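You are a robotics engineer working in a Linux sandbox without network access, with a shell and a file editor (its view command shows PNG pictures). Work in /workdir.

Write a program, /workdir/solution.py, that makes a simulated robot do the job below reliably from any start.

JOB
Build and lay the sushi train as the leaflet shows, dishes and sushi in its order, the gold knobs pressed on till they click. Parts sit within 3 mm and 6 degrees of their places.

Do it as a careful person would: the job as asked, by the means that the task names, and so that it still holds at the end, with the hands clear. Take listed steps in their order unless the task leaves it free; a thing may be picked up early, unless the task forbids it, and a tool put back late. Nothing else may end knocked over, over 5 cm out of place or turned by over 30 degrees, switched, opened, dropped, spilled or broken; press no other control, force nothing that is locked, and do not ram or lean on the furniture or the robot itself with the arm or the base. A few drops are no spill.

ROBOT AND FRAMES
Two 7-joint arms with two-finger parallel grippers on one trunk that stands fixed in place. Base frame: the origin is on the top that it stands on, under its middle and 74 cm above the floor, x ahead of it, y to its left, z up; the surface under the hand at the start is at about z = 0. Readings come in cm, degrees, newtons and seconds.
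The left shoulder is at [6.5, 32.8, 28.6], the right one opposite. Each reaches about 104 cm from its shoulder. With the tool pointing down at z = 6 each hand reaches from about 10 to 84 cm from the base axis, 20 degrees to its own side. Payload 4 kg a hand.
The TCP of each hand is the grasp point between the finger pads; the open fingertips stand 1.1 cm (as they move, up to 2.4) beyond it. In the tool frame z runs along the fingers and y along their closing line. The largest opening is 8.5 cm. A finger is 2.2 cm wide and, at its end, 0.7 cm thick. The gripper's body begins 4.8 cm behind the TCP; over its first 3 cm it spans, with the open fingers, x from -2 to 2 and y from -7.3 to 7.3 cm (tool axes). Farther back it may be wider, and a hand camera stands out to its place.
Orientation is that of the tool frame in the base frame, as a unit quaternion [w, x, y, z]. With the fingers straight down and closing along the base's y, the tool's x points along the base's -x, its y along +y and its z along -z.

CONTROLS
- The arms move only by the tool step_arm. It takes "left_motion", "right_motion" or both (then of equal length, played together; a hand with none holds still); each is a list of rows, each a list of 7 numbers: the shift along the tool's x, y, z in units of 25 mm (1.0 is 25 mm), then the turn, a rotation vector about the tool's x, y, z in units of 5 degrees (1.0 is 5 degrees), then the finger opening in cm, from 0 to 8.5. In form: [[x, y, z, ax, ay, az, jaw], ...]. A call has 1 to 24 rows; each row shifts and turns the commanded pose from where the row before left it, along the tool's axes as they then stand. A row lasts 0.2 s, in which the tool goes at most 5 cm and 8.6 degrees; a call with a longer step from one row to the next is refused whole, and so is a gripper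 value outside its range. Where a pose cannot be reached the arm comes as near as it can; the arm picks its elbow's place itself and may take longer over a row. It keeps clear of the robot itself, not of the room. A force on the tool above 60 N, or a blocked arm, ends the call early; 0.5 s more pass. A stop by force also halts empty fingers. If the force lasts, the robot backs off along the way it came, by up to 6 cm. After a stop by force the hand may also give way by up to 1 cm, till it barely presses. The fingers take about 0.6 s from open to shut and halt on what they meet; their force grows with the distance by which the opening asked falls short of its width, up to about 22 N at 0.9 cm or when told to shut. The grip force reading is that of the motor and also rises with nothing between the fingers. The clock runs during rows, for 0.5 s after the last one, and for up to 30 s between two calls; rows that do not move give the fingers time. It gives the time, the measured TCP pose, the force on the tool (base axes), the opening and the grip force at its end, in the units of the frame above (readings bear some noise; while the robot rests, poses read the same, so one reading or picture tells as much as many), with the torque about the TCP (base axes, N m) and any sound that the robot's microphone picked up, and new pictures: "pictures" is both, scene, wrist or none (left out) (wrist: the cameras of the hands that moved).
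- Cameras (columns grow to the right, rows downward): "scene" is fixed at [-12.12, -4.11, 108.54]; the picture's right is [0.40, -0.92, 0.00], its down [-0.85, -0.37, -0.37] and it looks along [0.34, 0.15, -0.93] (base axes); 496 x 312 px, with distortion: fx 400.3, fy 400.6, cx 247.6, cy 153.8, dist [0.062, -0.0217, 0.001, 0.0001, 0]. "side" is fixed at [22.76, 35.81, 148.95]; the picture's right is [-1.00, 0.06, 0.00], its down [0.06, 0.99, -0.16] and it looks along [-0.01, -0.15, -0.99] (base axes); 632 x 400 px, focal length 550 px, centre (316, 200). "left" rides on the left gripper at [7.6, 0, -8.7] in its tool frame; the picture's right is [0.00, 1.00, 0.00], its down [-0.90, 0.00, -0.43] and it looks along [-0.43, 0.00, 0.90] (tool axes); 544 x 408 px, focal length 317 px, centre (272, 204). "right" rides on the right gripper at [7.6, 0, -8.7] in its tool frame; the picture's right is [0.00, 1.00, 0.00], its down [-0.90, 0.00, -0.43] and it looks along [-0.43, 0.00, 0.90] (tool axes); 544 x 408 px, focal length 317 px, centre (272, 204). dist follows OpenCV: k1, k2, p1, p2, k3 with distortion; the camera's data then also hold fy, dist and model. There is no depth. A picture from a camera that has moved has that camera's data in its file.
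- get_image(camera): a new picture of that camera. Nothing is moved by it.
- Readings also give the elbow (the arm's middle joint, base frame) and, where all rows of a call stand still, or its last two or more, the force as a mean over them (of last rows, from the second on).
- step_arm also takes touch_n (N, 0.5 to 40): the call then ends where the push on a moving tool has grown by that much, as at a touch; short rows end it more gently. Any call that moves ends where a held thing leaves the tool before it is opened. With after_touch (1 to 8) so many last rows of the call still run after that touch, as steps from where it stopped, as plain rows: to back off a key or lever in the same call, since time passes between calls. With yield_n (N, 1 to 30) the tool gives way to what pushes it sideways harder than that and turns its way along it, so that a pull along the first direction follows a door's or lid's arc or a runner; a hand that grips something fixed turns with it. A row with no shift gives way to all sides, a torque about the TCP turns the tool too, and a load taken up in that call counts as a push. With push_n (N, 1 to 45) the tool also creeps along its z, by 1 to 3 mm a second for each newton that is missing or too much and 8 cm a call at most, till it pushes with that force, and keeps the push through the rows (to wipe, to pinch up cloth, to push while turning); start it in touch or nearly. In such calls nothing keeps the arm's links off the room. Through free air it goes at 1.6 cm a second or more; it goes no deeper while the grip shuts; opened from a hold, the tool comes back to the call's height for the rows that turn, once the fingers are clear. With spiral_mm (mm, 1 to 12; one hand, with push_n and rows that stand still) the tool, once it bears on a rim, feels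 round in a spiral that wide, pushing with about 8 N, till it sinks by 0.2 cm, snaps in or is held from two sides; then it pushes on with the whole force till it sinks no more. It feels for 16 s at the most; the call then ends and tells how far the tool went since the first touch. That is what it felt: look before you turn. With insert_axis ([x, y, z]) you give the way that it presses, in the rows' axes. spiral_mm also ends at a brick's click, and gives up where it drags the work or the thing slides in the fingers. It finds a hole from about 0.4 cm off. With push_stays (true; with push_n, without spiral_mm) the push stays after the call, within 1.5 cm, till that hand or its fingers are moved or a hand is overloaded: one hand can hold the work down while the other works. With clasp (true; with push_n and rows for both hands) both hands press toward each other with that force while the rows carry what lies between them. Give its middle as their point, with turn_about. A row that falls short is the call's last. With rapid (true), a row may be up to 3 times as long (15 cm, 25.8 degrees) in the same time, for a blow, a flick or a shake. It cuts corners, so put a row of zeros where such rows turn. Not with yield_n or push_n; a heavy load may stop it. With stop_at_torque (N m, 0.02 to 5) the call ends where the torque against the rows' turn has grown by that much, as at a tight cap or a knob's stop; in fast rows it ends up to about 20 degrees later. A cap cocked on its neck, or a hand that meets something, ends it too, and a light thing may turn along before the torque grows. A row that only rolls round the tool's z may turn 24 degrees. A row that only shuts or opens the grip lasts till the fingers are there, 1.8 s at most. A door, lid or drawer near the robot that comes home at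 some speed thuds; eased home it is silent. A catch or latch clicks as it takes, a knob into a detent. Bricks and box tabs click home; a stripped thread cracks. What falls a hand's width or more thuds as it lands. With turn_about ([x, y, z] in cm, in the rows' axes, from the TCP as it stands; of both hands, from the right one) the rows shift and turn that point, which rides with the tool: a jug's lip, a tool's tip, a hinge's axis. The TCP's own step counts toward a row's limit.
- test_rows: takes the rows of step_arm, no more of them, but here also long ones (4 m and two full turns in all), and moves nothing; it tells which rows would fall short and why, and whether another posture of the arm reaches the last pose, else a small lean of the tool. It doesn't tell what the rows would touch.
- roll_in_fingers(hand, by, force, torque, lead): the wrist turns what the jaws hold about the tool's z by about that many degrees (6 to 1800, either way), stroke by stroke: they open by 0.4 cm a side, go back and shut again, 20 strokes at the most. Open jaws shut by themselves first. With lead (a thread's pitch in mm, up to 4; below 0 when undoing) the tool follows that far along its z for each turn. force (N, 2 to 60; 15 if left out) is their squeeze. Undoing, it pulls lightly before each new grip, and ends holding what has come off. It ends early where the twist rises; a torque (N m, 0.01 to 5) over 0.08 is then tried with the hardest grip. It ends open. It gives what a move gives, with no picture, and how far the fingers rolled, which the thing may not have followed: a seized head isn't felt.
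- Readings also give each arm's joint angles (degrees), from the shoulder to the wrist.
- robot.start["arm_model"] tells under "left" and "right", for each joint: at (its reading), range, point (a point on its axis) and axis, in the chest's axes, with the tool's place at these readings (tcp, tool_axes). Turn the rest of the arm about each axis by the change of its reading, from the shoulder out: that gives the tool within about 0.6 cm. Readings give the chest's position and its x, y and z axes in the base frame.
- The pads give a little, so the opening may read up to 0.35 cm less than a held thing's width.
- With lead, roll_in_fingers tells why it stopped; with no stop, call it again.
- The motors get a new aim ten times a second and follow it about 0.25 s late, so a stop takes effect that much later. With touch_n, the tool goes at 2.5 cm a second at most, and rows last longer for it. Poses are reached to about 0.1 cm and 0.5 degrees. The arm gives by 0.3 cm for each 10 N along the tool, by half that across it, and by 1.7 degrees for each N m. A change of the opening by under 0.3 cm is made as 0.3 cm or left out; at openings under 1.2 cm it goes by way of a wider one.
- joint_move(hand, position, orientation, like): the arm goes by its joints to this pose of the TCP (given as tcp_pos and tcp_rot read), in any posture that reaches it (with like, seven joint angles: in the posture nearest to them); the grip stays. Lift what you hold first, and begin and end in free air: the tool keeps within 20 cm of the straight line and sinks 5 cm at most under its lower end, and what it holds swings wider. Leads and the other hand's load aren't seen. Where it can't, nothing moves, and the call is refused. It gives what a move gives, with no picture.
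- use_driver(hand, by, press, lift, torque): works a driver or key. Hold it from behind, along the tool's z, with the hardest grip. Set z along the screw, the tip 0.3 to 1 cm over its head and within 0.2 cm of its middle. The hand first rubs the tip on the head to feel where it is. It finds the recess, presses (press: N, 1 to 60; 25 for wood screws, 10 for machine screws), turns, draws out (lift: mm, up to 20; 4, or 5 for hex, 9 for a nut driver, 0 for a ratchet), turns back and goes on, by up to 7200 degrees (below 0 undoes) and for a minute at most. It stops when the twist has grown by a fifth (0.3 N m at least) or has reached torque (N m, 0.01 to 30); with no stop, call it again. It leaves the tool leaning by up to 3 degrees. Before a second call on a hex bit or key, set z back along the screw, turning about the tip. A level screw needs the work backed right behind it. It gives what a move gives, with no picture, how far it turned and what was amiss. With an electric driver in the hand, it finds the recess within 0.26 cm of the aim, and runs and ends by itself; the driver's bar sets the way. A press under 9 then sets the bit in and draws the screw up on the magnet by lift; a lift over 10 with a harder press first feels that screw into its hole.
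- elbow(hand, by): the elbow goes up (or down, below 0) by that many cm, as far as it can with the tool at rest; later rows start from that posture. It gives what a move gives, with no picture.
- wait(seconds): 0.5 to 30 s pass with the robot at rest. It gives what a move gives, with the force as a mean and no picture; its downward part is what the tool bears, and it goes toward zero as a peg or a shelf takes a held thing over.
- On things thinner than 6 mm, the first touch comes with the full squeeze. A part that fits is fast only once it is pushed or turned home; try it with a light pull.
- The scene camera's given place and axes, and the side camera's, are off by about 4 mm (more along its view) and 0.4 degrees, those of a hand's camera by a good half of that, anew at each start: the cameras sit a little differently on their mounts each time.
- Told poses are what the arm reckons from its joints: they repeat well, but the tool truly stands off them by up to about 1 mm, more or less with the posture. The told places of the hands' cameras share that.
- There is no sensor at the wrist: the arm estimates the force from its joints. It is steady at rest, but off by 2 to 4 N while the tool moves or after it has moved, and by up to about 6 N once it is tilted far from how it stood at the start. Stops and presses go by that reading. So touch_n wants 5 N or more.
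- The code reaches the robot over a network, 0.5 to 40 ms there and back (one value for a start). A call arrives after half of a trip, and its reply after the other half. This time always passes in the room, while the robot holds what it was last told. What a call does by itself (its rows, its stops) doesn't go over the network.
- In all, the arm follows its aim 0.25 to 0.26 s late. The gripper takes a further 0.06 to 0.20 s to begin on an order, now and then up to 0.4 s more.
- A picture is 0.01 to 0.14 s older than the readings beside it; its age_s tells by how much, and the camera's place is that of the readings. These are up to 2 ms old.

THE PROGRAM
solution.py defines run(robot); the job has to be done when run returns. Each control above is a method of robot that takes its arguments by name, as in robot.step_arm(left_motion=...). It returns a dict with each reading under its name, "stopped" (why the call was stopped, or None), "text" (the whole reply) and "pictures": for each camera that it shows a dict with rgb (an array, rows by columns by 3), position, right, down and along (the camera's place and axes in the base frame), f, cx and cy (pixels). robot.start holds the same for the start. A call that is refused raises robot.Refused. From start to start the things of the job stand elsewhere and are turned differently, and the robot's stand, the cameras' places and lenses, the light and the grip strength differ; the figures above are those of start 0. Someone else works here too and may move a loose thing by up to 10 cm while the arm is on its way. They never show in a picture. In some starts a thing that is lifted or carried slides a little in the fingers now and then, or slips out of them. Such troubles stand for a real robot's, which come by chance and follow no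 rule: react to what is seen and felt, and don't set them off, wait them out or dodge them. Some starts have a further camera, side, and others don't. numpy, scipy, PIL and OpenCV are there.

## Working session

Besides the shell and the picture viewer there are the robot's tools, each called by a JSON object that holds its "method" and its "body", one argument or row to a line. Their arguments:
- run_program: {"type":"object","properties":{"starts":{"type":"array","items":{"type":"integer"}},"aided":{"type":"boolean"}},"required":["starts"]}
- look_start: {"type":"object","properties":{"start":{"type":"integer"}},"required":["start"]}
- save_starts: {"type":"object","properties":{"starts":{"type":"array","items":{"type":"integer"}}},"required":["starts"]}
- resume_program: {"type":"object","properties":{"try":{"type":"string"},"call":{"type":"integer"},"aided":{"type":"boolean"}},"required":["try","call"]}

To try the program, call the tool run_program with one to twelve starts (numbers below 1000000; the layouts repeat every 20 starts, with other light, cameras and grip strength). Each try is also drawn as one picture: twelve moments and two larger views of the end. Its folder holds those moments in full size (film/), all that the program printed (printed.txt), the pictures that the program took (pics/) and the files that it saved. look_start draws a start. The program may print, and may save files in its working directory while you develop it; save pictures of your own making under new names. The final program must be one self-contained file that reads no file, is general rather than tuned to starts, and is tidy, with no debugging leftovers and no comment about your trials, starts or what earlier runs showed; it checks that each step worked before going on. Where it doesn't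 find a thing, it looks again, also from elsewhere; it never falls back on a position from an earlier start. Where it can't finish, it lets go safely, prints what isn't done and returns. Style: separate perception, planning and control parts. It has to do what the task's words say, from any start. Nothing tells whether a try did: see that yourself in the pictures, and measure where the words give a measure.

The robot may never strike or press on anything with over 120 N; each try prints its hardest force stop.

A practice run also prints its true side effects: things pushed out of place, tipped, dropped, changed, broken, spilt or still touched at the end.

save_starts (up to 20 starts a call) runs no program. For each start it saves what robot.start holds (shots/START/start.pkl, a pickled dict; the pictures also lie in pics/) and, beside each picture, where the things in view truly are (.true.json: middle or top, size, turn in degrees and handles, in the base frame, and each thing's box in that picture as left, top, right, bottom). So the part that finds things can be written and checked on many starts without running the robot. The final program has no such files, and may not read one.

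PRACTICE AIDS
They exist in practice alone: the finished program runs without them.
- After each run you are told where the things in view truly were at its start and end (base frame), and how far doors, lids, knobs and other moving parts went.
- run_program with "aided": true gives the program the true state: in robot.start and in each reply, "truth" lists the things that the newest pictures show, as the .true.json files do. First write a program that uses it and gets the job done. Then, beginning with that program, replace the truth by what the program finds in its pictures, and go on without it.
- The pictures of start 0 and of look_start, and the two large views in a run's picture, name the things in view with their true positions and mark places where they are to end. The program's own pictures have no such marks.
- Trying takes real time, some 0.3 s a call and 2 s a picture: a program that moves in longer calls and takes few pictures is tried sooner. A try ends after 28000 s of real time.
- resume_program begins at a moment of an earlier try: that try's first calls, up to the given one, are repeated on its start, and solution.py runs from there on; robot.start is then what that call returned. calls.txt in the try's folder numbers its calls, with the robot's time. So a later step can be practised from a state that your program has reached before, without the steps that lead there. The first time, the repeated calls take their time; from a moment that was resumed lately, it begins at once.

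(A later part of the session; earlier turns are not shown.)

```bash
cd /workdir && cat src/70_control.py src/75_skills.py src/80_job.py
```

```text
# ======================================================================================
# Control: moving the arms and the grippers
# ======================================================================================

class Arms:
    """Commands to the robot, and its latest readings."""

    def __init__(self, robot):
        self.robot, self.reply = robot, dict(robot.start)
        self.jaw = {hand: OPEN for hand in HANDS}
        self.refused = {hand: [] for hand in HANDS}
        self.sounds = ''

    def call(self, control, **arguments):
        try:
            reply = getattr(self.robot, control)(**arguments)
        except self.robot.Refused as refusal:
            raise Setback(f'{control} was refused: {refusal}')
        self.reply.update(reply)
        self.sounds += ' ' + str(reply.get('heard') or '')
        return reply['stopped']

    def tool(self, hand):
        w, x, y, z = self.reply[hand + '_tcp_rot']
        return shift(*self.reply[hand + '_tcp_pos']) @ spin(Rotation.from_quat([x, y, z, w]).as_rotvec(degrees=True))

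    def joints(self, hand):
        return np.array(self.reply[hand + '_joint angles'], float)

    def width(self, hand):
        return self.reply[hand + '_grip_width']

    def height(self, hand):
        return self.reply[hand + '_tcp_pos'][2]

    def holds(self, hand, width):
        """Whether the fingers press on something of about this width."""
        return self.reply[hand + '_gripper_force'] > 0.8 and 0.6 * width < self.width(hand) < width + 0.4

    def play(self, hand, rows, **options):
        """Send rows of a shift and a turn in the tool's axes; tells why they were stopped, if they were."""
        rows = [[*map(float, np.r_[row[:3] / 2.5, row[3:] / 5]), float(self.jaw[hand])] for row in np.array(rows)]
        return self.call('step_arm', **{hand + '_motion': rows}, **options)

    def rows_to(self, hand, goal, step):
        start = self.tool(hand)
        way, twist = origin(goal) - origin(start), rotation_between(start, goal)
        count = int(np.clip(np.ceil(max(np.linalg.norm(way) / step, np.linalg.norm(twist) / 7)), 1, 23))
        return [np.r_[way @ (start @ spin(twist * k / count))[:3, :3], twist] / count for k in range(count)]

    def glide(self, hand, goal, step=2.5, **options):
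        """Move the tool along a straight line."""
        return self.play(hand, self.rows_to(hand, goal, step) + [np.zeros(6)], **options)

    def pause(self, hand, rows=1, **options):
        return self.play(hand, np.zeros((rows, 6)), **options)

    def lower(self, hand, goal, step=0.15, force=5.0, **options):
        """Move towards a pose until the hand feels a touch; tells how far above the pose it stopped."""
        self.glide(hand, goal, step, touch_n=force, **options)
        return self.height(hand) - goal[2, 3]

    def swing(self, stance):
        """Move by the joints into a stance."""
        x, y, z, w = Rotation.from_matrix(stance.tool[:3, :3]).as_quat().tolist()
        try:
            stopped = self.call('joint_move', hand=stance.hand, position=origin(stance.tool).tolist(),
                                orientation=[w, x, y, z], like=stance.joints.tolist())
        except Setback:
            self.refused[stance.hand].append(stance.joints)
            raise
        if stopped:
            raise Setback(f'the {stance.hand} arm was stopped: {stopped}')

    def set_jaw(self, hand, opening, **options):
        self.jaw[hand] = float(np.clip(opening, 0, OPEN))
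        self.pause(hand, 2, **options)
# ======================================================================================
# Control: looking, picking and placing
# ======================================================================================

SURVEYS = (((10, 33), (-12, 33), (-13, 4), (13, 9)),
           ((0, 43), (-18, 19), (0, 0), (15, 22)),
           ((-20, 40), (-22, 3), (-2, 18), (16, 42)))
TRIAL_OFFSETS = np.array([(0, 0), (1, 0), (-1, 0), (0, 0.9), (0, -0.9), (2, 0), (-2, 0), (1, 0.9), (-1, -0.9),
                          (1, -0.9), (-1, 0.9), (3, 0), (-3, 0), (0, 1.8), (0, -1.8)]) * 0.14


class Worker:
    """The skills of the two hands. Each leaves the hands in free air, also when it fails."""

    def __init__(self, robot, scene):
        self.scene, self.arms = scene, Arms(robot)
        self.eyes = Eyes(self.arms, scene)
        self.planner = Planner(scene, self.arms, self.parked_joints)
        self.router = Planner(scene, self.arms, self.arms.joints)
        self.parkings, self.grasp, self.last_hand = {}, None, HANDS[0]

    # ---- getting about

    def parked_joints(self, hand):
        return self.parkings[hand].joints if hand in self.parkings else None

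    def move(self, stance):
        """Swing along a clear route, with whatever the hand holds."""
        spheres = hand_spheres(self.arms.width(stance.hand))
        loaded = self.grasp and self.grasp.hand == stance.hand
        if loaded:
            spheres = np.vstack([spheres, load_spheres(self.grasp.part.kind, self.grasp.hold)])
        for node in self.router.route(stance, spheres):
            self.arms.swing(node)
            if loaded:
                self.check_hold()

    def park(self, hand):
        self.parkings[hand] = self.planner.parking(hand)
        if distance(self.arms.tool(hand), self.parkings[hand].tool) > 1:
            self.move(self.parkings[hand])

    def go(self, stance):
        """Get the other hand out of the way, then move."""
        self.park(other(stance.hand))
        self.last_hand = stance.hand
        self.move(stance)

    def rise(self, hand, height=HOVER, **options):
        self.arms.glide(hand, raised(self.arms.tool(hand), height), 1.5, **options)

    # ---- looking

    def shoot(self, hand):
        self.arms.pause(hand, pictures='wrist')
        return self.eyes.shot(hand)

    def look(self, stance):
        self.go(stance)
        return self.eyes.note(self.shoot(stance.hand))

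    def survey(self, targets, hands):
        """Shots from well above these points, and above their mirror images on the right half of the board."""
        for hand in hands:
            for x, y in targets:
                target = apply(self.scene.board, [x, SIDE[hand] * y, BOARD_TOP])
                for _ in range(2):
                    try:
                        self.go(self.planner.viewpoint(target, 29, (hand,), 8, (160, 180, 200)))
                    except Setback:
                        continue
                    yield self.shoot(hand)
                    break

    def get_to_know_site(self):
        """Find the board, then look the whole work place over with both hands."""
        arms, eyes = self.arms, self.eyes
        shots = [eyes.shot(hand) for hand in HANDS]
        for hand in HANDS:
            if arms.height(hand) > 25:
                arms.glide(hand, raised(arms.tool(hand), 24 - arms.height(hand)), 4.0, pictures='scene')
        for _ in range(3):
            if eyes.overview():
                break
            for hand in HANDS:
                arms.glide(hand, shift(0, 6 * SIDE[hand]) @ arms.tool(hand), pictures='scene', touch_n=10)
        else:
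            raise Setback('the green board is not seen')
        for targets in SURVEYS:
            shots += self.survey(targets, HANDS[::-1])
            try:
                return eyes.learn_site(shots)
            except Setback as setback:
                print(f'looking again, as {setback}')
        raise Setback('the work place is not recognised')

    def search(self, near=None):
        """Look for the parts whose place is unknown: first round a point, then all over."""
        eyes = self.eyes
        eyes.find(CLEAR)
        if near is not None and eyes.missing():
            self.arms.set_jaw(self.last_hand, OPEN)
            self.look(self.planner.viewpoint(np.r_[near[:2], BOARD_TOP], 27, best_slant=5))
            eyes.find(CLEAR)
        for targets in SURVEYS:
            if eyes.missing():
                for shot in self.survey(targets, (self.last_hand, other(self.last_hand))):
                    eyes.note(shot)
                    eyes.find(CLEAR)
                    if not eyes.missing():
                        return
                eyes.find(FOUND)

    def inspect(self, part):
        """Look closely at a part from two sides, to tell how it lies."""
        centre, reach = origin(part.pose), 17 + 4 * (part.radius > 3)
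        first = self.planner.viewpoint(centre, reach, best_slant=25, part=part)
        sights = [self.look(first)]
        if part.pose is not None:
            seen_from = centre - origin(sights[0].view.camera)
            sights.append(self.look(self.planner.viewpoint(centre, reach, (first.hand,), 35, apart=[seen_from], part=part)))
        if part.pose is None:
            raise Setback(f'the {part.name} is not where it was seen')
        self.eyes.inspect(part, sights)
        part.inspected = True

    # ---- picking

    def pick(self, grasp, lift=HOVER):
        """Take a part, after a last look from right above it."""
        arms, part, hand = self.arms, grasp.part, grasp.hand
        arms.set_jaw(hand, grasp.opening)
        sight = self.look(grasp.hover)
        planned = raised(grasp.hover.tool, -HOVER) @ grasp.hold
        pose = None if part.pose is None else self.eyes.track(part, planned, self.eyes.sights[-3:] if tilt_of(planned) > 1 else [sight])
        if pose is None:
            part.pose, self.eyes.sights = None, [sight]
            raise Setback(f'the {part.name} is not where it was seen')
        if distance(pose, planned) > 0.7:
            part.pose, part.inspected = pose, False
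            raise Setback(f'the {part.name} is a little off from where it was seen')
        tool = pose @ inverse(grasp.hold)
        self.eyes.forget()
        arms.glide(hand, raised(tool, min(HOVER - 0.5, 3.5)), 1.5)
        self.close_on(grasp, tool, raised(tool, HOVER))
        self.rise(hand, lift)
        self.check_hold()

    def close_on(self, grasp, tool, retreat):
        """Bring the open fingers round a part and close them; if that fails, go back."""
        arms, part, hand = self.arms, grasp.part, grasp.hand
        part.inspected = False
        blocked = arms.glide(hand, tool, 0.4, touch_n=7) and distance(arms.tool(hand), tool) > 0.2
        if not blocked:
            arms.set_jaw(hand, grasp.width - part.kind.squeeze)
            if arms.holds(hand, grasp.width):
                miss = inverse(arms.tool(hand)) @ tool
                hold = shift(miss[0, 3], 0, miss[2, 3]) @ turn('y', rotation_between(np.eye(4), miss)[1]) @ grasp.hold
                self.grasp, part.pose = grasp._replace(hold=hold), None
                return
            arms.set_jaw(hand, grasp.opening)
        arms.glide(hand, retreat, 1.5)
        raise Setback(f'the fingers {"were blocked at" if blocked else "missed"} the {part.name}')

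    def check_hold(self):
        grasp = self.grasp
        if not self.arms.holds(grasp.hand, grasp.width):
            self.grasp = None
            self.eyes.forget()
            raise Setback(f'the {grasp.part.name} has slipped out of the fingers')

    # ---- placing

    def carry(self, placements, rise):
        """Take the held part above the best placement, and look at it and at what lies below."""
        grasp = self.grasp
        stance = self.planner.delivery(grasp, placements, rise)
        self.go(stance)
        shot = self.shoot(grasp.hand)
        self.check_hold()
        hold, before, after = self.eyes.hold(grasp, shot)
        return stance, self.eyes.note(shot, placed(shot.tool @ grasp.hold, grasp.part.kind.solids))

    def release(self, pose, lift=HOVER):
        """Let go of the held part, which should then be at a pose, and look at it from above."""
        grasp, self.grasp = self.grasp, None
        self.arms.set_jaw(grasp.hand, max(grasp.width + RELEASE, 1.5))
        grasp.part.pose = levelled(grasp.part.kind, pose)
        self.eyes.forget()
        self.rise(grasp.hand, lift)

    def set_down(self, placements):
        """Put the held part down on the board."""
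        grasp, arms = self.grasp, self.arms
        stance, _ = self.carry(placements, HOVER)
        tool = raised(stance.tool, -HOVER)
        arms.glide(grasp.hand, raised(tool, 1.2), 0.8, touch_n=8)
        arms.lower(grasp.hand, raised(tool, -0.1 if grasp.part.kind.squeeze < 0.4 else -0.5))
        pose = tool @ grasp.hold
        if tilt_of(pose) < 45:
            pose = shift(*pose[:2, 3], BOARD_TOP + grasp.part.kind.height / 2) @ turn('z', heading_of(pose[:3, 0]))
        self.release(pose)

    def hand_over(self):
        """Pass the sign from the hand that holds it by its edges to the other, which takes it by its faces."""
        arms, given = self.arms, self.grasp
        part, giver, taker, width = given.part, given.hand, other(given.hand), SIGN.grips[0].width
        offer, hold = self.planner.handover(given)
        self.go(offer)
        pose = arms.tool(giver) @ given.hold
        arms.set_jaw(taker, width + 2.5)
        hover = self.router.stance(taker, (pose @ inverse(hold) @ shift(z=-HOVER))[None])
        try:
            part.pose = pose
            self.move(hover)
            part.pose = None
            seen = Judge(part, [self.eyes.note(self.shoot(taker))], self.scene, origin(pose)).polished(pose)
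            self.check_hold()
            if seen.quality > FOUND:
                pose = seen.pose
            self.close_on(Grasp(part, taker, hold, width, width + 2.5, hover), pose @ inverse(hold), hover.tool)
            arms.set_jaw(giver, given.width + 1.6)
            arms.glide(giver, arms.tool(giver) @ shift(z=-HOVER), 1.5)
            part.pose = pose
            self.park(giver)
        finally:
            part.pose = None
        self.check_hold()

    def set_upright(self, part):
        """Stand a part up on a free spot of the board, or at least bring it a step nearer to that."""
        near = origin(part.pose)
        if part.kind is SIGN and tilt_of(part.pose) > 45:
            self.pick(self.planner.grasp(part, end_grips(SIGN)))
            self.hand_over()
            placements = self.planner.restings(part, near)
        else:
            grasp, placements = self.planner.righting(part)
            self.pick(grasp)
        self.set_down(placements)

    def feel_in(self, seat, travel):
        """Lower the held part into the mouth of its place; where it meets the rim, try a little beside."""
        arms, hand = self.arms, self.grasp.hand
        bite, ways = min(travel, 1.2), turn('z', heading_of(seat[:3, 1]) - 90)[:3, :2]
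        for offset in TRIAL_OFFSETS:
            aim = shift(*ways @ offset) @ seat
            arms.glide(hand, raised(aim, travel + 0.45), 0.6, touch_n=8)
            short = arms.lower(hand, raised(aim, travel - bite))
            self.check_hold()
            if short < 0.45:
                return aim
            self.rise(hand, 0.4)
        arms.glide(hand, raised(seat, travel + 2))
        raise Setback(f'the {self.grasp.part.name} does not go into its place')

    def fit(self, step):
        """Pick a part up and put it into its place on the base."""
        arms, scene, part = self.arms, self.scene, step.part
        rise = step.travel + 2.5
        beside = distance(part.pose, scene.base @ step.place) < step.travel + 1
        self.pick(self.planner.grasp(part, part.kind.grips, fittings(part.kind, scene.base @ step.place), rise),
                  max(HOVER, rise * beside))
        hand, planned_base = self.grasp.hand, scene.base
        stance, sight = self.carry(fittings(part.kind, scene.base @ step.place), rise)
        self.eyes.fit_base(sight)
        seat = scene.base @ inverse(planned_base) @ raised(stance.tool, -rise)
        arms.sounds = ''
        if step.travel > 1:
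            seat = self.feel_in(seat, step.travel)
        if arms.height(hand) > seat[2, 3] + 1.2:
            arms.glide(hand, raised(seat, 0.9), 0.6, touch_n=8)
        if part.kind is KNOB:
            arms.lower(hand, raised(seat, -0.5), force=14)
        else:
            arms.lower(hand, raised(seat, 0.0 if part.kind.squeeze < 0.4 else -0.3))
        self.check_hold()
        self.release(scene.base @ step.place, max(HOVER, rise - part.kind.height / 2))
        if part.kind is KNOB and 'snap' not in arms.sounds:
            self.press_home(hand, part)

    def press_home(self, hand, knob):
        """Press a knob down on its post with the shut fingers until it clicks."""
        arms = self.arms
        top = apply(knob.pose, [0, 0, KNOB.height / 2 + fingertip(0)])
        heading = heading_of(arms.tool(hand)[:3, 1]) - 90
        tool = shift(*top) @ turn('z', heading) @ DOWN
        arms.set_jaw(hand, 0)
        arms.glide(hand, raised(tool, 2.0))
        arms.lower(hand, raised(tool, -1.0), force=28)
        self.rise(hand)
        arms.set_jaw(hand, KNOB.grips[0].width + RELEASE)
        if 'snap' not in arms.sounds:
            print('a knob was pressed home, but no click was heard')

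    def check_place(self, step, hand):
        """Whether a part is seen to sit in its place."""
        part = step.part
        part.done = True
        sight = self.eyes.note(self.shoot(hand))
        self.eyes.fit_base(sight)
        goal = self.scene.base @ step.place
        match = Judge(part, [sight], self.scene, origin(goal)).tracked(goal)
        twist = wrap(heading_of(match.pose[:3, 0]) - heading_of(goal[:3, 0]), 180)
        part.done = match.quality > -1 and distance(match.pose, goal) < 5
        return part.done, match, goal

    def put_aside(self):
        """Set down whatever is held, the way it is held."""
        if self.grasp:
            self.check_hold()
            grasp, tool = self.grasp, self.arms.tool(self.grasp.hand)
            try:
                self.set_down(self.planner.restings(grasp.part, origin(tool)))
            except NoWay:
                self.set_down(self.planner.restings(grasp.part, origin(tool), (DOWN @ grasp.hold)[2, :3]))

    def withdraw(self):
        """Let go safely and take both hands clear."""
        for action in (self.put_aside, self.put_straight_down, lambda: self.park(self.last_hand),
                       lambda: self.park(other(self.last_hand))):
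            try:
                action()
            except Setback as setback:
                print(f'while withdrawing: {setback}')

    def put_straight_down(self):
        if self.grasp:
            hand, tool = self.grasp.hand, self.arms.tool(self.grasp.hand)
            self.arms.lower(hand, moved_to(tool, [*tool[:2, 3], 2.5]), 0.5)
            self.release(self.arms.tool(hand) @ self.grasp.hold)
# ======================================================================================
# The job
# ======================================================================================

Step = namedtuple('Step', 'part place travel')
Step.__doc__ = """place: the part's final pose in the base's frame; travel: how far it slides in to get there."""

MENU = (('red', 'egg'), ('blue', 'carrot'), ('white', 'roll'), ('green', 'beetroot'), ('black', 'cucumber'))
POST_TOP, DISH_FLOOR = DECK_TOP + POST.height, 7.0
ATTEMPTS = 12


def leaflet_steps():
    """The leaflet's steps in their order; its dishes and sushi run from left to right."""
    def step(name, kind, spot, foot, mouth):
        return Step(Part(name, kind), shift(*spot, foot + kind.height / 2) @ turn('z', 90), mouth - foot)

    posts = (('left', (0, POST_Y)), ('right', (0, -POST_Y)))
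    steps = [step('soy flask', FLASK, (0, 0), DECK_TOP, DECK_TOP + 0.4)]
    steps += [step(f'{side} post', POST, spot, DECK_TOP, SOCKET_TOP) for side, spot in posts]
    steps += [step(f'{side} sleeve', SLEEVE, spot, SOCKET_TOP, POST_TOP) for side, spot in posts]
    steps += [step('sign', SIGN, (0, 0), SOCKET_TOP + SLEEVE.height, POST_TOP)]
    steps += [step(f'{side} knob', KNOB, spot, POST_TOP - 1.2, POST_TOP) for side, spot in posts]
    steps += [step(f'{paint} dish', dish_kind(paint), seat, BELT_TOP, SEAT_TOP) for (paint, _), seat in zip(MENU, SEATS)]
    steps += [step(f'{sushi} sushi', ROLL if sushi == 'roll' else nigiri_kind(sushi), seat, DISH_FLOOR, DISH_FLOOR + 0.5)
              for (_, sushi), seat in zip(MENU, SEATS)]
    return steps


def advance(worker, step):
    """Do the next thing that brings a part nearer to its place."""
    part = step.part
    if not part.inspected and (tilt_of(part.pose) > 1 or worker.scene.near_step(part, part.pose)):
        worker.inspect(part)
    elif tilt_of(part.pose) > 1:
        worker.set_upright(part)
    else:
        try:
            worker.fit(step)
        except NoWay:
            worker.put_aside() if worker.grasp else worker.set_upright(part)
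        else:
            worker.check_place(step, worker.last_hand)


def carry_out(worker, step):
    """Work at a step until it is seen to be done, or the attempts are used up."""
    part, near = step.part, None
    for _ in range(ATTEMPTS):
        try:
            worker.put_aside()
            if worker.eyes.missing():
                worker.search(near)
            if part.pose is None:
                raise Setback(f'the {part.name} is not found')
            near = origin(part.pose)
            advance(worker, step)
        except Setback as setback:
            print(f'{part.name}: {setback}')
            if part.pose is None:
                near = origin(worker.arms.tool(worker.last_hand))
        if part.done:
            return
    raise Setback(f'the {part.name} could not be put in its place')


def run(robot):
    scene, steps = Scene(), leaflet_steps()
    scene.parts = [step.part for step in steps]
    worker = Worker(robot, scene)
    try:
        worker.get_to_know_site()
        for step in steps:
            carry_out(worker, step)
    except Setback as setback:
        print(f'giving up: {setback}')
    if scene.board is not None:
        worker.withdraw()
    undone = [part.name for part in scene.parts if not part.done]
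    print('not done: ' + ', '.join(undone) if undone else 'the sushi train is built and laid')
```

```bash
cd /workdir && cat src/00_head.py src/10_geometry.py src/30_site_model.py src/35_part_model.py
```

```text
"""Build and lay the sushi train as its leaflet shows.

Lengths are in cm and angles in degrees; a pose is a 4 x 4 matrix in the robot's base frame.
The parts of this file: geometry, models, perception, planning, control and the job itself.
"""
from collections import namedtuple
from functools import lru_cache
from itertools import product

import cv2
import numpy as np
from scipy.spatial.transform import Rotation


class Setback(Exception):
    """A step did not work out; it may be tried again after a new look."""


class NoWay(Setback):
    """Nothing can be planned with things standing as they do."""
# ======================================================================================
# Geometry
# ======================================================================================

EX, EY, EZ = np.eye(3)


def unit(vector):
    vector = np.asarray(vector, float)
    return vector / np.maximum(np.linalg.norm(vector, axis=-1, keepdims=True), 1e-12)


def shift(x=0.0, y=0.0, z=0.0):
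    """Pose(s) of a pure translation."""
    x, y, z = np.broadcast_arrays(x, y, z)
    pose = np.zeros(x.shape + (4, 4)) + np.eye(4)
    pose[..., :3, 3] = np.stack([x, y, z], -1)
    return pose


def spin(vector):
    """Pose(s) of a pure rotation by a rotation vector."""
    vector = np.asarray(vector, float)
    pose = np.zeros(vector.shape[:-1] + (4, 4)) + np.eye(4)
    matrices = Rotation.from_rotvec(np.radians(vector.reshape(-1, 3))).as_matrix()
    pose[..., :3, :3] = matrices.reshape(vector.shape[:-1] + (3, 3))
    return pose


def turn(axis, angle):
    """Pose(s) of a rotation about the x, y or z axis."""
    angle = np.radians(angle)
    i, j = {'x': (1, 2), 'y': (2, 0), 'z': (0, 1)}[axis]
    pose = np.zeros(np.shape(angle) + (4, 4)) + np.eye(4)
    pose[..., i, i] = pose[..., j, j] = np.cos(angle)
    pose[..., j, i], pose[..., i, j] = np.sin(angle), -np.sin(angle)
    return pose


def inverse(pose):
    return np.linalg.inv(pose)


def origin(pose):
    return pose[..., :3, 3]


def moved_to(pose, point):
    pose = pose.copy()
    pose[..., :3, 3] = point
    return pose


def raised(pose, height):
    return shift(z=height) @ pose


def apply(pose, points):
    """Points (n x 3, or a single one) carried by the pose(s)."""
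    points = np.asarray(points, float)
    if points.ndim == 1:
        return pose[..., :3, :3] @ points + origin(pose)
    return points @ np.swapaxes(pose[..., :3, :3], -1, -2) + origin(pose)[..., None, :]


def rotation_between(start, end):
    """Rotation vector, in the axes of start, that turns start into end."""
    return np.degrees(Rotation.from_matrix(start[:3, :3].T @ end[:3, :3]).as_rotvec())


def distance(first, second):
    return np.linalg.norm(origin(first) - origin(second), axis=-1)


def tilt_of(pose):
    return np.degrees(np.arccos(np.clip(pose[..., 2, 2], -1, 1)))


def heading_of(vector):
    return np.degrees(np.arctan2(vector[..., 1], vector[..., 0]))


def wrap(angle, period=360.0):
    return (angle + period / 2) % period - period / 2


def circle(radius, height, count=32, centre=(0.0, 0.0)):
    angles = np.arange(count) * 2 * np.pi / count
    return np.stack([centre[0] + radius * np.cos(angles), centre[1] + radius * np.sin(angles),
                     np.full(count, float(height))], 1)


Solid = namedtuple('Solid', 'pose half radius')
Solid.__doc__ = """A box with these half sizes, grown by a radius in its x-y plane."""


def box(pose, half_x, half_y, half_z):
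    return Solid(pose, np.array([half_x, half_y, half_z], float), 0.0)


def cylinder(x, y, radius, bottom, top, half_y=0.0):
    """An upright cylinder, or with half_y an oval prism."""
    return Solid(shift(x, y, (bottom + top) / 2), np.array([0, half_y, (top - bottom) / 2]), radius)


def placed(pose, solids):
    return [solid._replace(pose=pose @ solid.pose) for solid in solids]


def solid_corners(solid):
    """Points whose convex hull is the solid."""
    corners = np.unique(np.array(list(product((-1, 1), repeat=3))) * solid.half, axis=0)
    if solid.radius:
        corners = (corners[:, None] + circle(solid.radius, 0, 24)).reshape(-1, 3)
    return apply(solid.pose, corners)


def ray_entries(solid, eye, rays):
    """At which multiple of each ray from the eye the solid begins; infinite where the ray misses it."""
    normals = np.vstack([circle(1, 0, 24 if solid.radius else 4), EZ, -EZ])
    offsets = np.abs(normals) @ solid.half + solid.radius * (normals[:, 2] == 0)
    normals = normals @ solid.pose[:3, :3].T
    slopes = np.tensordot(normals.astype(np.float32), rays, (1, -1)) + 1e-9
    ranges = (offsets - normals @ (eye - origin(solid.pose))).astype(np.float32)[:, None, None] / slopes
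    entries, exits = np.where(slopes < 0, ranges, 0).max(0), np.where(slopes > 0, ranges, np.inf).min(0)
    return np.where(entries < exits, entries, np.inf)


def solid_distance(solid, points):
    """Signed distance of points from the solid."""
    local = np.abs((points - origin(solid.pose)) @ solid.pose[:3, :3]) - solid.half
    x, y, z = local[..., 0], local[..., 1], local[..., 2]
    side = np.hypot(np.maximum(x, 0), np.maximum(y, 0)) + np.minimum(np.maximum(x, y), 0) - solid.radius
    return np.hypot(np.maximum(side, 0), np.maximum(z, 0)) + np.minimum(np.maximum(side, z), 0)


def clearance(solids, centres, radii=0.0, horizon=6.0):
    """Least gap, up to the horizon, between the solids and each set of spheres (... x n x 3)."""
    gap = np.full(centres.shape[:-2], horizon)
    flat = centres.reshape(-1, 3)
    low, high = flat.min(0), flat.max(0)
    reach = np.max(radii) + horizon
    for solid in solids:
        extent = np.abs(solid.pose[:3, :3]) @ (solid.half + [solid.radius, solid.radius, 0]) + reach
        if (origin(solid.pose) - extent < high).all() and (origin(solid.pose) + extent > low).all():
            gap = np.minimum(gap, (solid_distance(solid, centres) - radii).min(-1))
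    return gap
# ======================================================================================
# Models: the work place (in the frame of the green board) and the belt base (in its own)
# ======================================================================================

BOARD_HALF, BOARD_TOP = np.array([15.0, 39.0]), 1.7
SEARCH_HALF = np.array([29.0, 52.0])
BASE_RADIUS, BASE_HALF_LENGTH = 7.4, 7.5
DECK_TOP, BELT_TOP, SEAT_TOP, SOCKET_TOP = 5.7, 6.22, 6.5, 7.5
BELT_RADIUS, POST_Y = 5.2, 7.8
HOLDERS = ((3.0, 28.3), (3.0, 34.5))
PEGS = ((-3.6, 28.3), (-3.6, 34.5), (10.5, 19.8), (10.5, 35.3))
SEATS = ((0.0, 12.7), (-5.2, 6.0), (-5.2, 0.0), (-5.2, -6.0), (0.0, -12.7))
LEAFLET_SIZE, LEAFLET_SLOPE = (29.7, 42.0), 60.0

TABLE = box(shift(0, 0, -5), 100, 150, 5)
BOARD = box(shift(0, 0, BOARD_TOP / 2), *BOARD_HALF, BOARD_TOP / 2)
LABEL = box(shift(-13.5, 31, BOARD_TOP), 1.3, 6.1, 0.01)
WALLS = [box(shift(0, -79, 50), 100, 10, 100), box(shift(52, 0, 50), 10, 150, 100),
         box(shift(38.2, 0, 111.5), 30, 150, 50)]
BOARD_FITTINGS = ([cylinder(x, y, 1.05, BOARD_TOP, 3.6) for x, y in HOLDERS]
                  + [cylinder(x, y, 0.45, BOARD_TOP, 3.1) for x, y in PEGS]
                  + [box(shift(0, y, 2.7), 2.5, 0.55, 1) for y in (-15.5, 15.5)]
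                  + [box(shift(x, 0, 2.7), 0.55, 2.5, 1) for x in (-8, 8)])
BASE_SOLIDS = ([cylinder(0, 0, BASE_RADIUS, BOARD_TOP, DECK_TOP, BASE_HALF_LENGTH)]
               + [box(shift(x, 0, 5.95), 1.65, 11.5, 0.28) for x in (-BELT_RADIUS, BELT_RADIUS)]
               + [box(shift(0, y, 5.95), 4.5, 2.0, 0.28) for y in (-12.4, 12.4)]
               + [cylinder(0, y, 1.0, DECK_TOP, SOCKET_TOP) for y in (-POST_Y, POST_Y)]
               + [cylinder(x, y, 1.6, BELT_TOP, SEAT_TOP) for x, y in SEATS]
               + [cylinder(0, 0, 1.42, DECK_TOP, 6.1)])


def leaflet_solid(foot):
    """The leaflet and its stand, from the pose of the middle of its lower edge."""
    height, width = LEAFLET_SIZE
    return box(foot @ turn('y', -LEAFLET_SLOPE) @ shift(height / 2, 0, -5), height / 2, width / 2, 5)
# ======================================================================================
# Models: the parts. A part's frame lies at its middle, z up, x along its length.
# ======================================================================================

Skin = namedtuple('Skin', 'points facets surfaces')
Skin.__doc__ = """Points on a part's hull, the outward area vector of each and the number of its surface."""
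Grip = namedtuple('Grip', 'frame width azimuths depths')
Grip.__doc__ = """A point between the pads, the turns about its z at which the pads may close along its y,
and how far it may lie behind the fingertips."""
Kind = namedtuple('Kind', 'name height lofts solids grips squeeze period flips rests marks')
Kind.__doc__ = """squeeze: by how much the jaws are asked to fall short of its width; period: the turn about z
that leaves it the same (0: any); flips: either end may be up; rests: the ways in which it can lie;
marks: the place, paint and size of spots by which it is noticed."""

ROUND = circle(1, 0, 24)[:, :2]
OBLONG = np.array([(1, -0.8), (1, 0.8), (0.9, 1), (-0.9, 1), (-1, 0.8), (-1, -0.8), (-0.9, -1), (0.9, -1)])
ALL_ROUND = tuple(range(0, 360, 15))
EMPHASIS = {'cap': 3, 'ink card': 2, 'black ink card': 1.5}
UPRIGHT, ON_SIDE, ON_END, UPSIDE_DOWN = (0, 0, 0), (90, 0, 0), (0, 90, 0), (180, 0, 0)


def loft(section, rows, place=shift()):
    """Rings of a section, from rows of size (or two half sizes), height and the paint up to that ring."""
    rings = [apply(place, np.c_[section * size, np.full(len(section), height)]) for size, height, _ in rows]
    return tuple((lower, upper, row[2]) for lower, upper, row in zip(rings, rings[1:], rows[1:]))


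def upright_solid(radius, height):
    return [cylinder(0, 0, radius, -height / 2, height / 2)]


def tube_loft(outer, inner, half, paint, bore, place=shift()):
    return loft(ROUND, [(0, -half, None), (inner, -half, bore), (outer, -half, paint), (outer, half, paint),
                        (inner, half, paint), (0, half, bore)], place)


def sign_lofts():
    """Both tubes, and the panel as patches: its edges and on either face the card, the word and the fish."""
    def patch(place, left, right, low, high, paint):
        return (*(apply(place, [(left, 0, z), (right, 0, z)]) for z in (low, high)), paint)
    lofts = [band for x in (-POST_Y, POST_Y) for band in tube_loft(0.8, 0.57, 2.3, 'card table', 'ink card', shift(x))]
    for half_turn in (0, 180):
        face = turn('z', half_turn) @ shift(0, -0.25)
        lofts += [patch(face, -7, 7, low, high, 'card') for low, high in ((-2.3, -1), (1, 2.3))]
        lofts += [patch(face, left, right, -1, 1, paint) for left, right, paint in (
            (-7, -6.1, 'card'), (-6.1, 2.1, 'black ink card'), (2.1, 3.2, 'card'), (3.2, 5.2, 'red'),
            (5.2, 6.35, 'red card'), (6.35, 7, 'card'))]
        lofts.append(patch(turn('x', half_turn + 90) @ shift(0, -2.3), -7, 7, -0.25, 0.25, 'ink card'))
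    return tuple(lofts)


def dish_kind(paint):
    rows = [(0, -0.65, None), (1.08, -0.65, paint), (1.78, -0.05, paint), (1.8, 0.63, paint), (0, 0.63, paint)]
    return Kind('dish', 1.3, loft(ROUND, rows), upright_solid(1.8, 1.3),
                [Grip(shift(z=0.25), 3.57, ALL_ROUND, (0.5, 0.25, 0.9))], 0.6, 0, False, (UPRIGHT, UPSIDE_DOWN),
                [((0, 0, 0), paint, 1.8)])


def nigiri_kind(paint):
    rows = [(0, -0.8, None), ((1.0, 0.56), -0.8, 'rice'), ((1.08, 0.62), 0.32, 'rice'),
            ((1.15, 0.64), 0.32, paint), ((1.15, 0.64), 0.7, paint), ((1.05, 0.55), 0.8, paint), (0, 0.8, paint)]
    return Kind('nigiri', 1.6, loft(OBLONG, rows), [box(shift(), 1.15, 0.65, 0.8)],
                [Grip(shift(z=0.5), 1.26, (0, 180), (0.35, 0.15)), Grip(shift(z=0.5), 2.29, (90, 270), (0.35, 0.15))],
                0.32, 180, False, (UPRIGHT, ON_SIDE, ON_END, UPSIDE_DOWN),
                [((0, 0, 0.5), paint, 0.7), ((0, 0, -0.2), 'rice', 0.8)])


FLASK = Kind('flask', 3.6,
             loft(ROUND, [(0, -1.8, None), (0.93, -1.8, 'soy'), (0.99, -1.55, 'soy'), (0.99, -0.15, 'soy'),
                          (0.6, 0.92, 'soy'), (0.62, 1.8, 'cap'), (0, 1.8, 'cap')]),
             upright_solid(1.0, 3.6), [Grip(shift(z=-0.4), 1.97, ALL_ROUND, (0.6, 0.3))],
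             0.6, 0, False, (UPRIGHT, ON_SIDE, (101, 0, 0)),
             [((0, 0, 1.4), 'cap', 0.7), ((0, 0, -0.5), 'soy', 1.0)])
POST = Kind('post', 10.8,
            loft(ROUND, [(0, -5.4, None), (0.5, -5.4, 'ink'), (0.5, -2.8, 'ink'), (0.5, 5.25, 'wood'),
                         (0.38, 5.4, 'wood'), (0, 5.4, 'wood')]),
            upright_solid(0.5, 10.8), [Grip(shift(z=2.0), 1.0, ALL_ROUND, (1.6, 0.8, 0.3))],
            1.0, 0, False, (UPRIGHT, ON_END), [((0, 0, 5), 'wood', 0.7), ((0, 0, -3.5), 'ink', 0.6)])
SLEEVE = Kind('sleeve', 3.0, tube_loft(0.89, 0.56, 1.5, 'red', 'red ink'), upright_solid(0.9, 3.0),
              [Grip(shift(z=0.7), 1.77, ALL_ROUND, (0.6, 0.3))], 0.6, 0, True, (UPRIGHT, ON_SIDE),
              [((0, 0, 0), 'red', 1.4)])
SIGN = Kind('sign', 4.6, sign_lofts(),
            [box(shift(), 7.0, 0.3, 2.3)] + [cylinder(x, 0, 0.8, -2.3, 2.3) for x in (-POST_Y, POST_Y)],
            [Grip(shift(z=0.7), 0.49, (0, 180), (1.4,))], 0.49, 180, False, (UPRIGHT, ON_SIDE),
            [((POST_Y, 0, 2.3), 'ink', 0.7), ((-4.2, 0, 0), 'red', 1.0)])
KNOB = Kind('knob', 2.2,
            loft(ROUND, [(0, -1.1, None), (0.52, -1.1, 'gold ink'), (0.8, -1.1, 'gold'), (1.0, -0.55, 'gold'),
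                         (1.0, 0.2, 'gold'), (0.85, 0.65, 'gold'), (0.55, 0.98, 'gold'), (0, 1.1, 'gold')]),
            upright_solid(1.0, 2.2), [Grip(shift(z=-0.15), 1.99, ALL_ROUND, (0.6, 0.3))],
            1.0, 0, False, (UPRIGHT, ON_SIDE), [((0, 0, 0), 'gold', 1.4)])
ROLL = Kind('roll', 1.5,
            loft(ROUND, [(0, -0.75, None), (0.87, -0.75, 'nori'), (0.87, 0.73, 'nori'), (0.78, 0.73, 'nori rice'),
                         (0.3, 0.73, 'rice'), (0, 0.73, 'rice cucumber')]),
            upright_solid(0.9, 1.5), [Grip(shift(z=0.4), 1.7, ALL_ROUND, (0.35, 0.15))],
            0.27, 0, False, (UPRIGHT, ON_SIDE, UPSIDE_DOWN), [((0, 0, 0.7), 'rice', 1.0), ((0, 0, 0), 'nori', 0.9)])


def skin_of(kind, surfaces, spacing):
    """Points spread evenly over a part, about that far apart; on a large part they are sparser."""
    bands = []
    for lower, upper, paint in kind.lofts:
        if len(lower) > 2:
            lower, upper = np.vstack([lower, lower[:1]]), np.vstack([upper, upper[:1]])
        facets = np.cross(upper[1:] - lower[:-1], upper[:-1] - lower[1:]) / 2
        bands.append((lower, upper, paint, np.linalg.norm(facets, axis=1)))
    total, pieces = sum(areas.sum() for *_, areas in bands), []
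    for lower, upper, paint, areas in bands:
        number = max(int(areas.sum() / spacing ** 2 * min(1, 80 / total)), 5)
        steps = np.arange(number) + 0.5
        around = np.interp(steps / number * areas.sum(), np.r_[0, areas.cumsum()], np.arange(len(areas) + 1))
        k, part, rise = around.astype(int), (around % 1)[:, None], (steps * 0.618034 % 1)[:, None]
        left, right = (lower[k + n] + rise * (upper[k + n] - lower[k + n]) for n in (0, 1))
        upward = (1 - part) * (upper[k] - lower[k]) + part * (upper[k + 1] - lower[k + 1])
        facets = np.cross(right - left, upward)
        facets *= EMPHASIS.get(paint, 1) * areas.sum() / np.linalg.norm(facets, axis=1).sum()
        pieces.append((left + part * (right - left), facets, np.full(number, surfaces.index(paint))))
    points, facets, numbers = map(np.concatenate, zip(*pieces))
    return Skin(np.float32(points), np.float32(facets), np.int32(numbers))


class Part:
    """One part of the kit and what is known about it."""

    def __init__(self, name, kind, pose=None):
        self.name, self.kind, self.pose = name, kind, pose
        self.inspected = self.done = False
        self.surfaces = sorted({paints for *_, paints in kind.lofts})
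        self.paints = ' '.join(sorted(set(' '.join(self.surfaces).split())))
        self.rough, self.fine = (skin_of(kind, self.surfaces, spacing) for spacing in (0.3, 0.1))
        rings = [ring[::1 + len(ring) // 24] for *rings, _ in kind.lofts for ring in rings]
        rods = [np.linspace(low, high, int(np.linalg.norm(high - low) * 1.5) + 2) for lower, upper, _ in kind.lofts
                for low, high in (lower[:2], *zip(lower[::6], upper[::6])) if np.linalg.norm(high - low) > 2]
        self.hull = np.unique(np.vstack(rings + rods).round(2), axis=0)
        self.radius = np.linalg.norm(self.hull, axis=1).max()

    def solids(self):
        return [] if self.pose is None else placed(self.pose, self.kind.solids)


class Scene:
    """Where things are believed to be."""

    def __init__(self):
        self.board = self.base = self.leaflet = None
        self.parts = []

    def room(self):
        return placed(self.board, WALLS) + [leaflet_solid(self.leaflet)]

    def ground(self):
        return placed(self.board, [TABLE, BOARD])

    def fixtures(self):
        return placed(self.board, BOARD_FITTINGS) + placed(self.base, BASE_SOLIDS)

    def others(self, without=None):
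        return [part for part in self.parts if part is not without and part.pose is not None]

    def things(self, without=None):
        return self.fixtures() + [solid for part in self.others(without) for solid in part.solids()]

    def level(self, points, margin=0.0):
        """The height of what a part would rest on at these points; margin shrinks the board and the base."""
        on_board = (np.abs((points - origin(self.board)) @ self.board[:3, :2]) < BOARD_HALF - margin).all(-1)
        local = np.abs((points - origin(self.base)) @ self.base[:3, :2])
        radius = np.hypot(local[..., 0], np.maximum(local[..., 1] - BASE_HALF_LENGTH, 0))
        return np.select([np.abs(radius - BELT_RADIUS) < 1.6 - margin, radius < BASE_RADIUS - margin, on_board],
                         [BELT_TOP, DECK_TOP, BOARD_TOP], 0.0)

    def near_step(self, part, pose):
        """Whether a part in this pose could be leaning on the edge of something."""
        points = apply(pose, part.hull)
        return np.ptp(self.level((points[:, None] + circle(0.5, 0, 4)).reshape(-1, 3))) > 0
```

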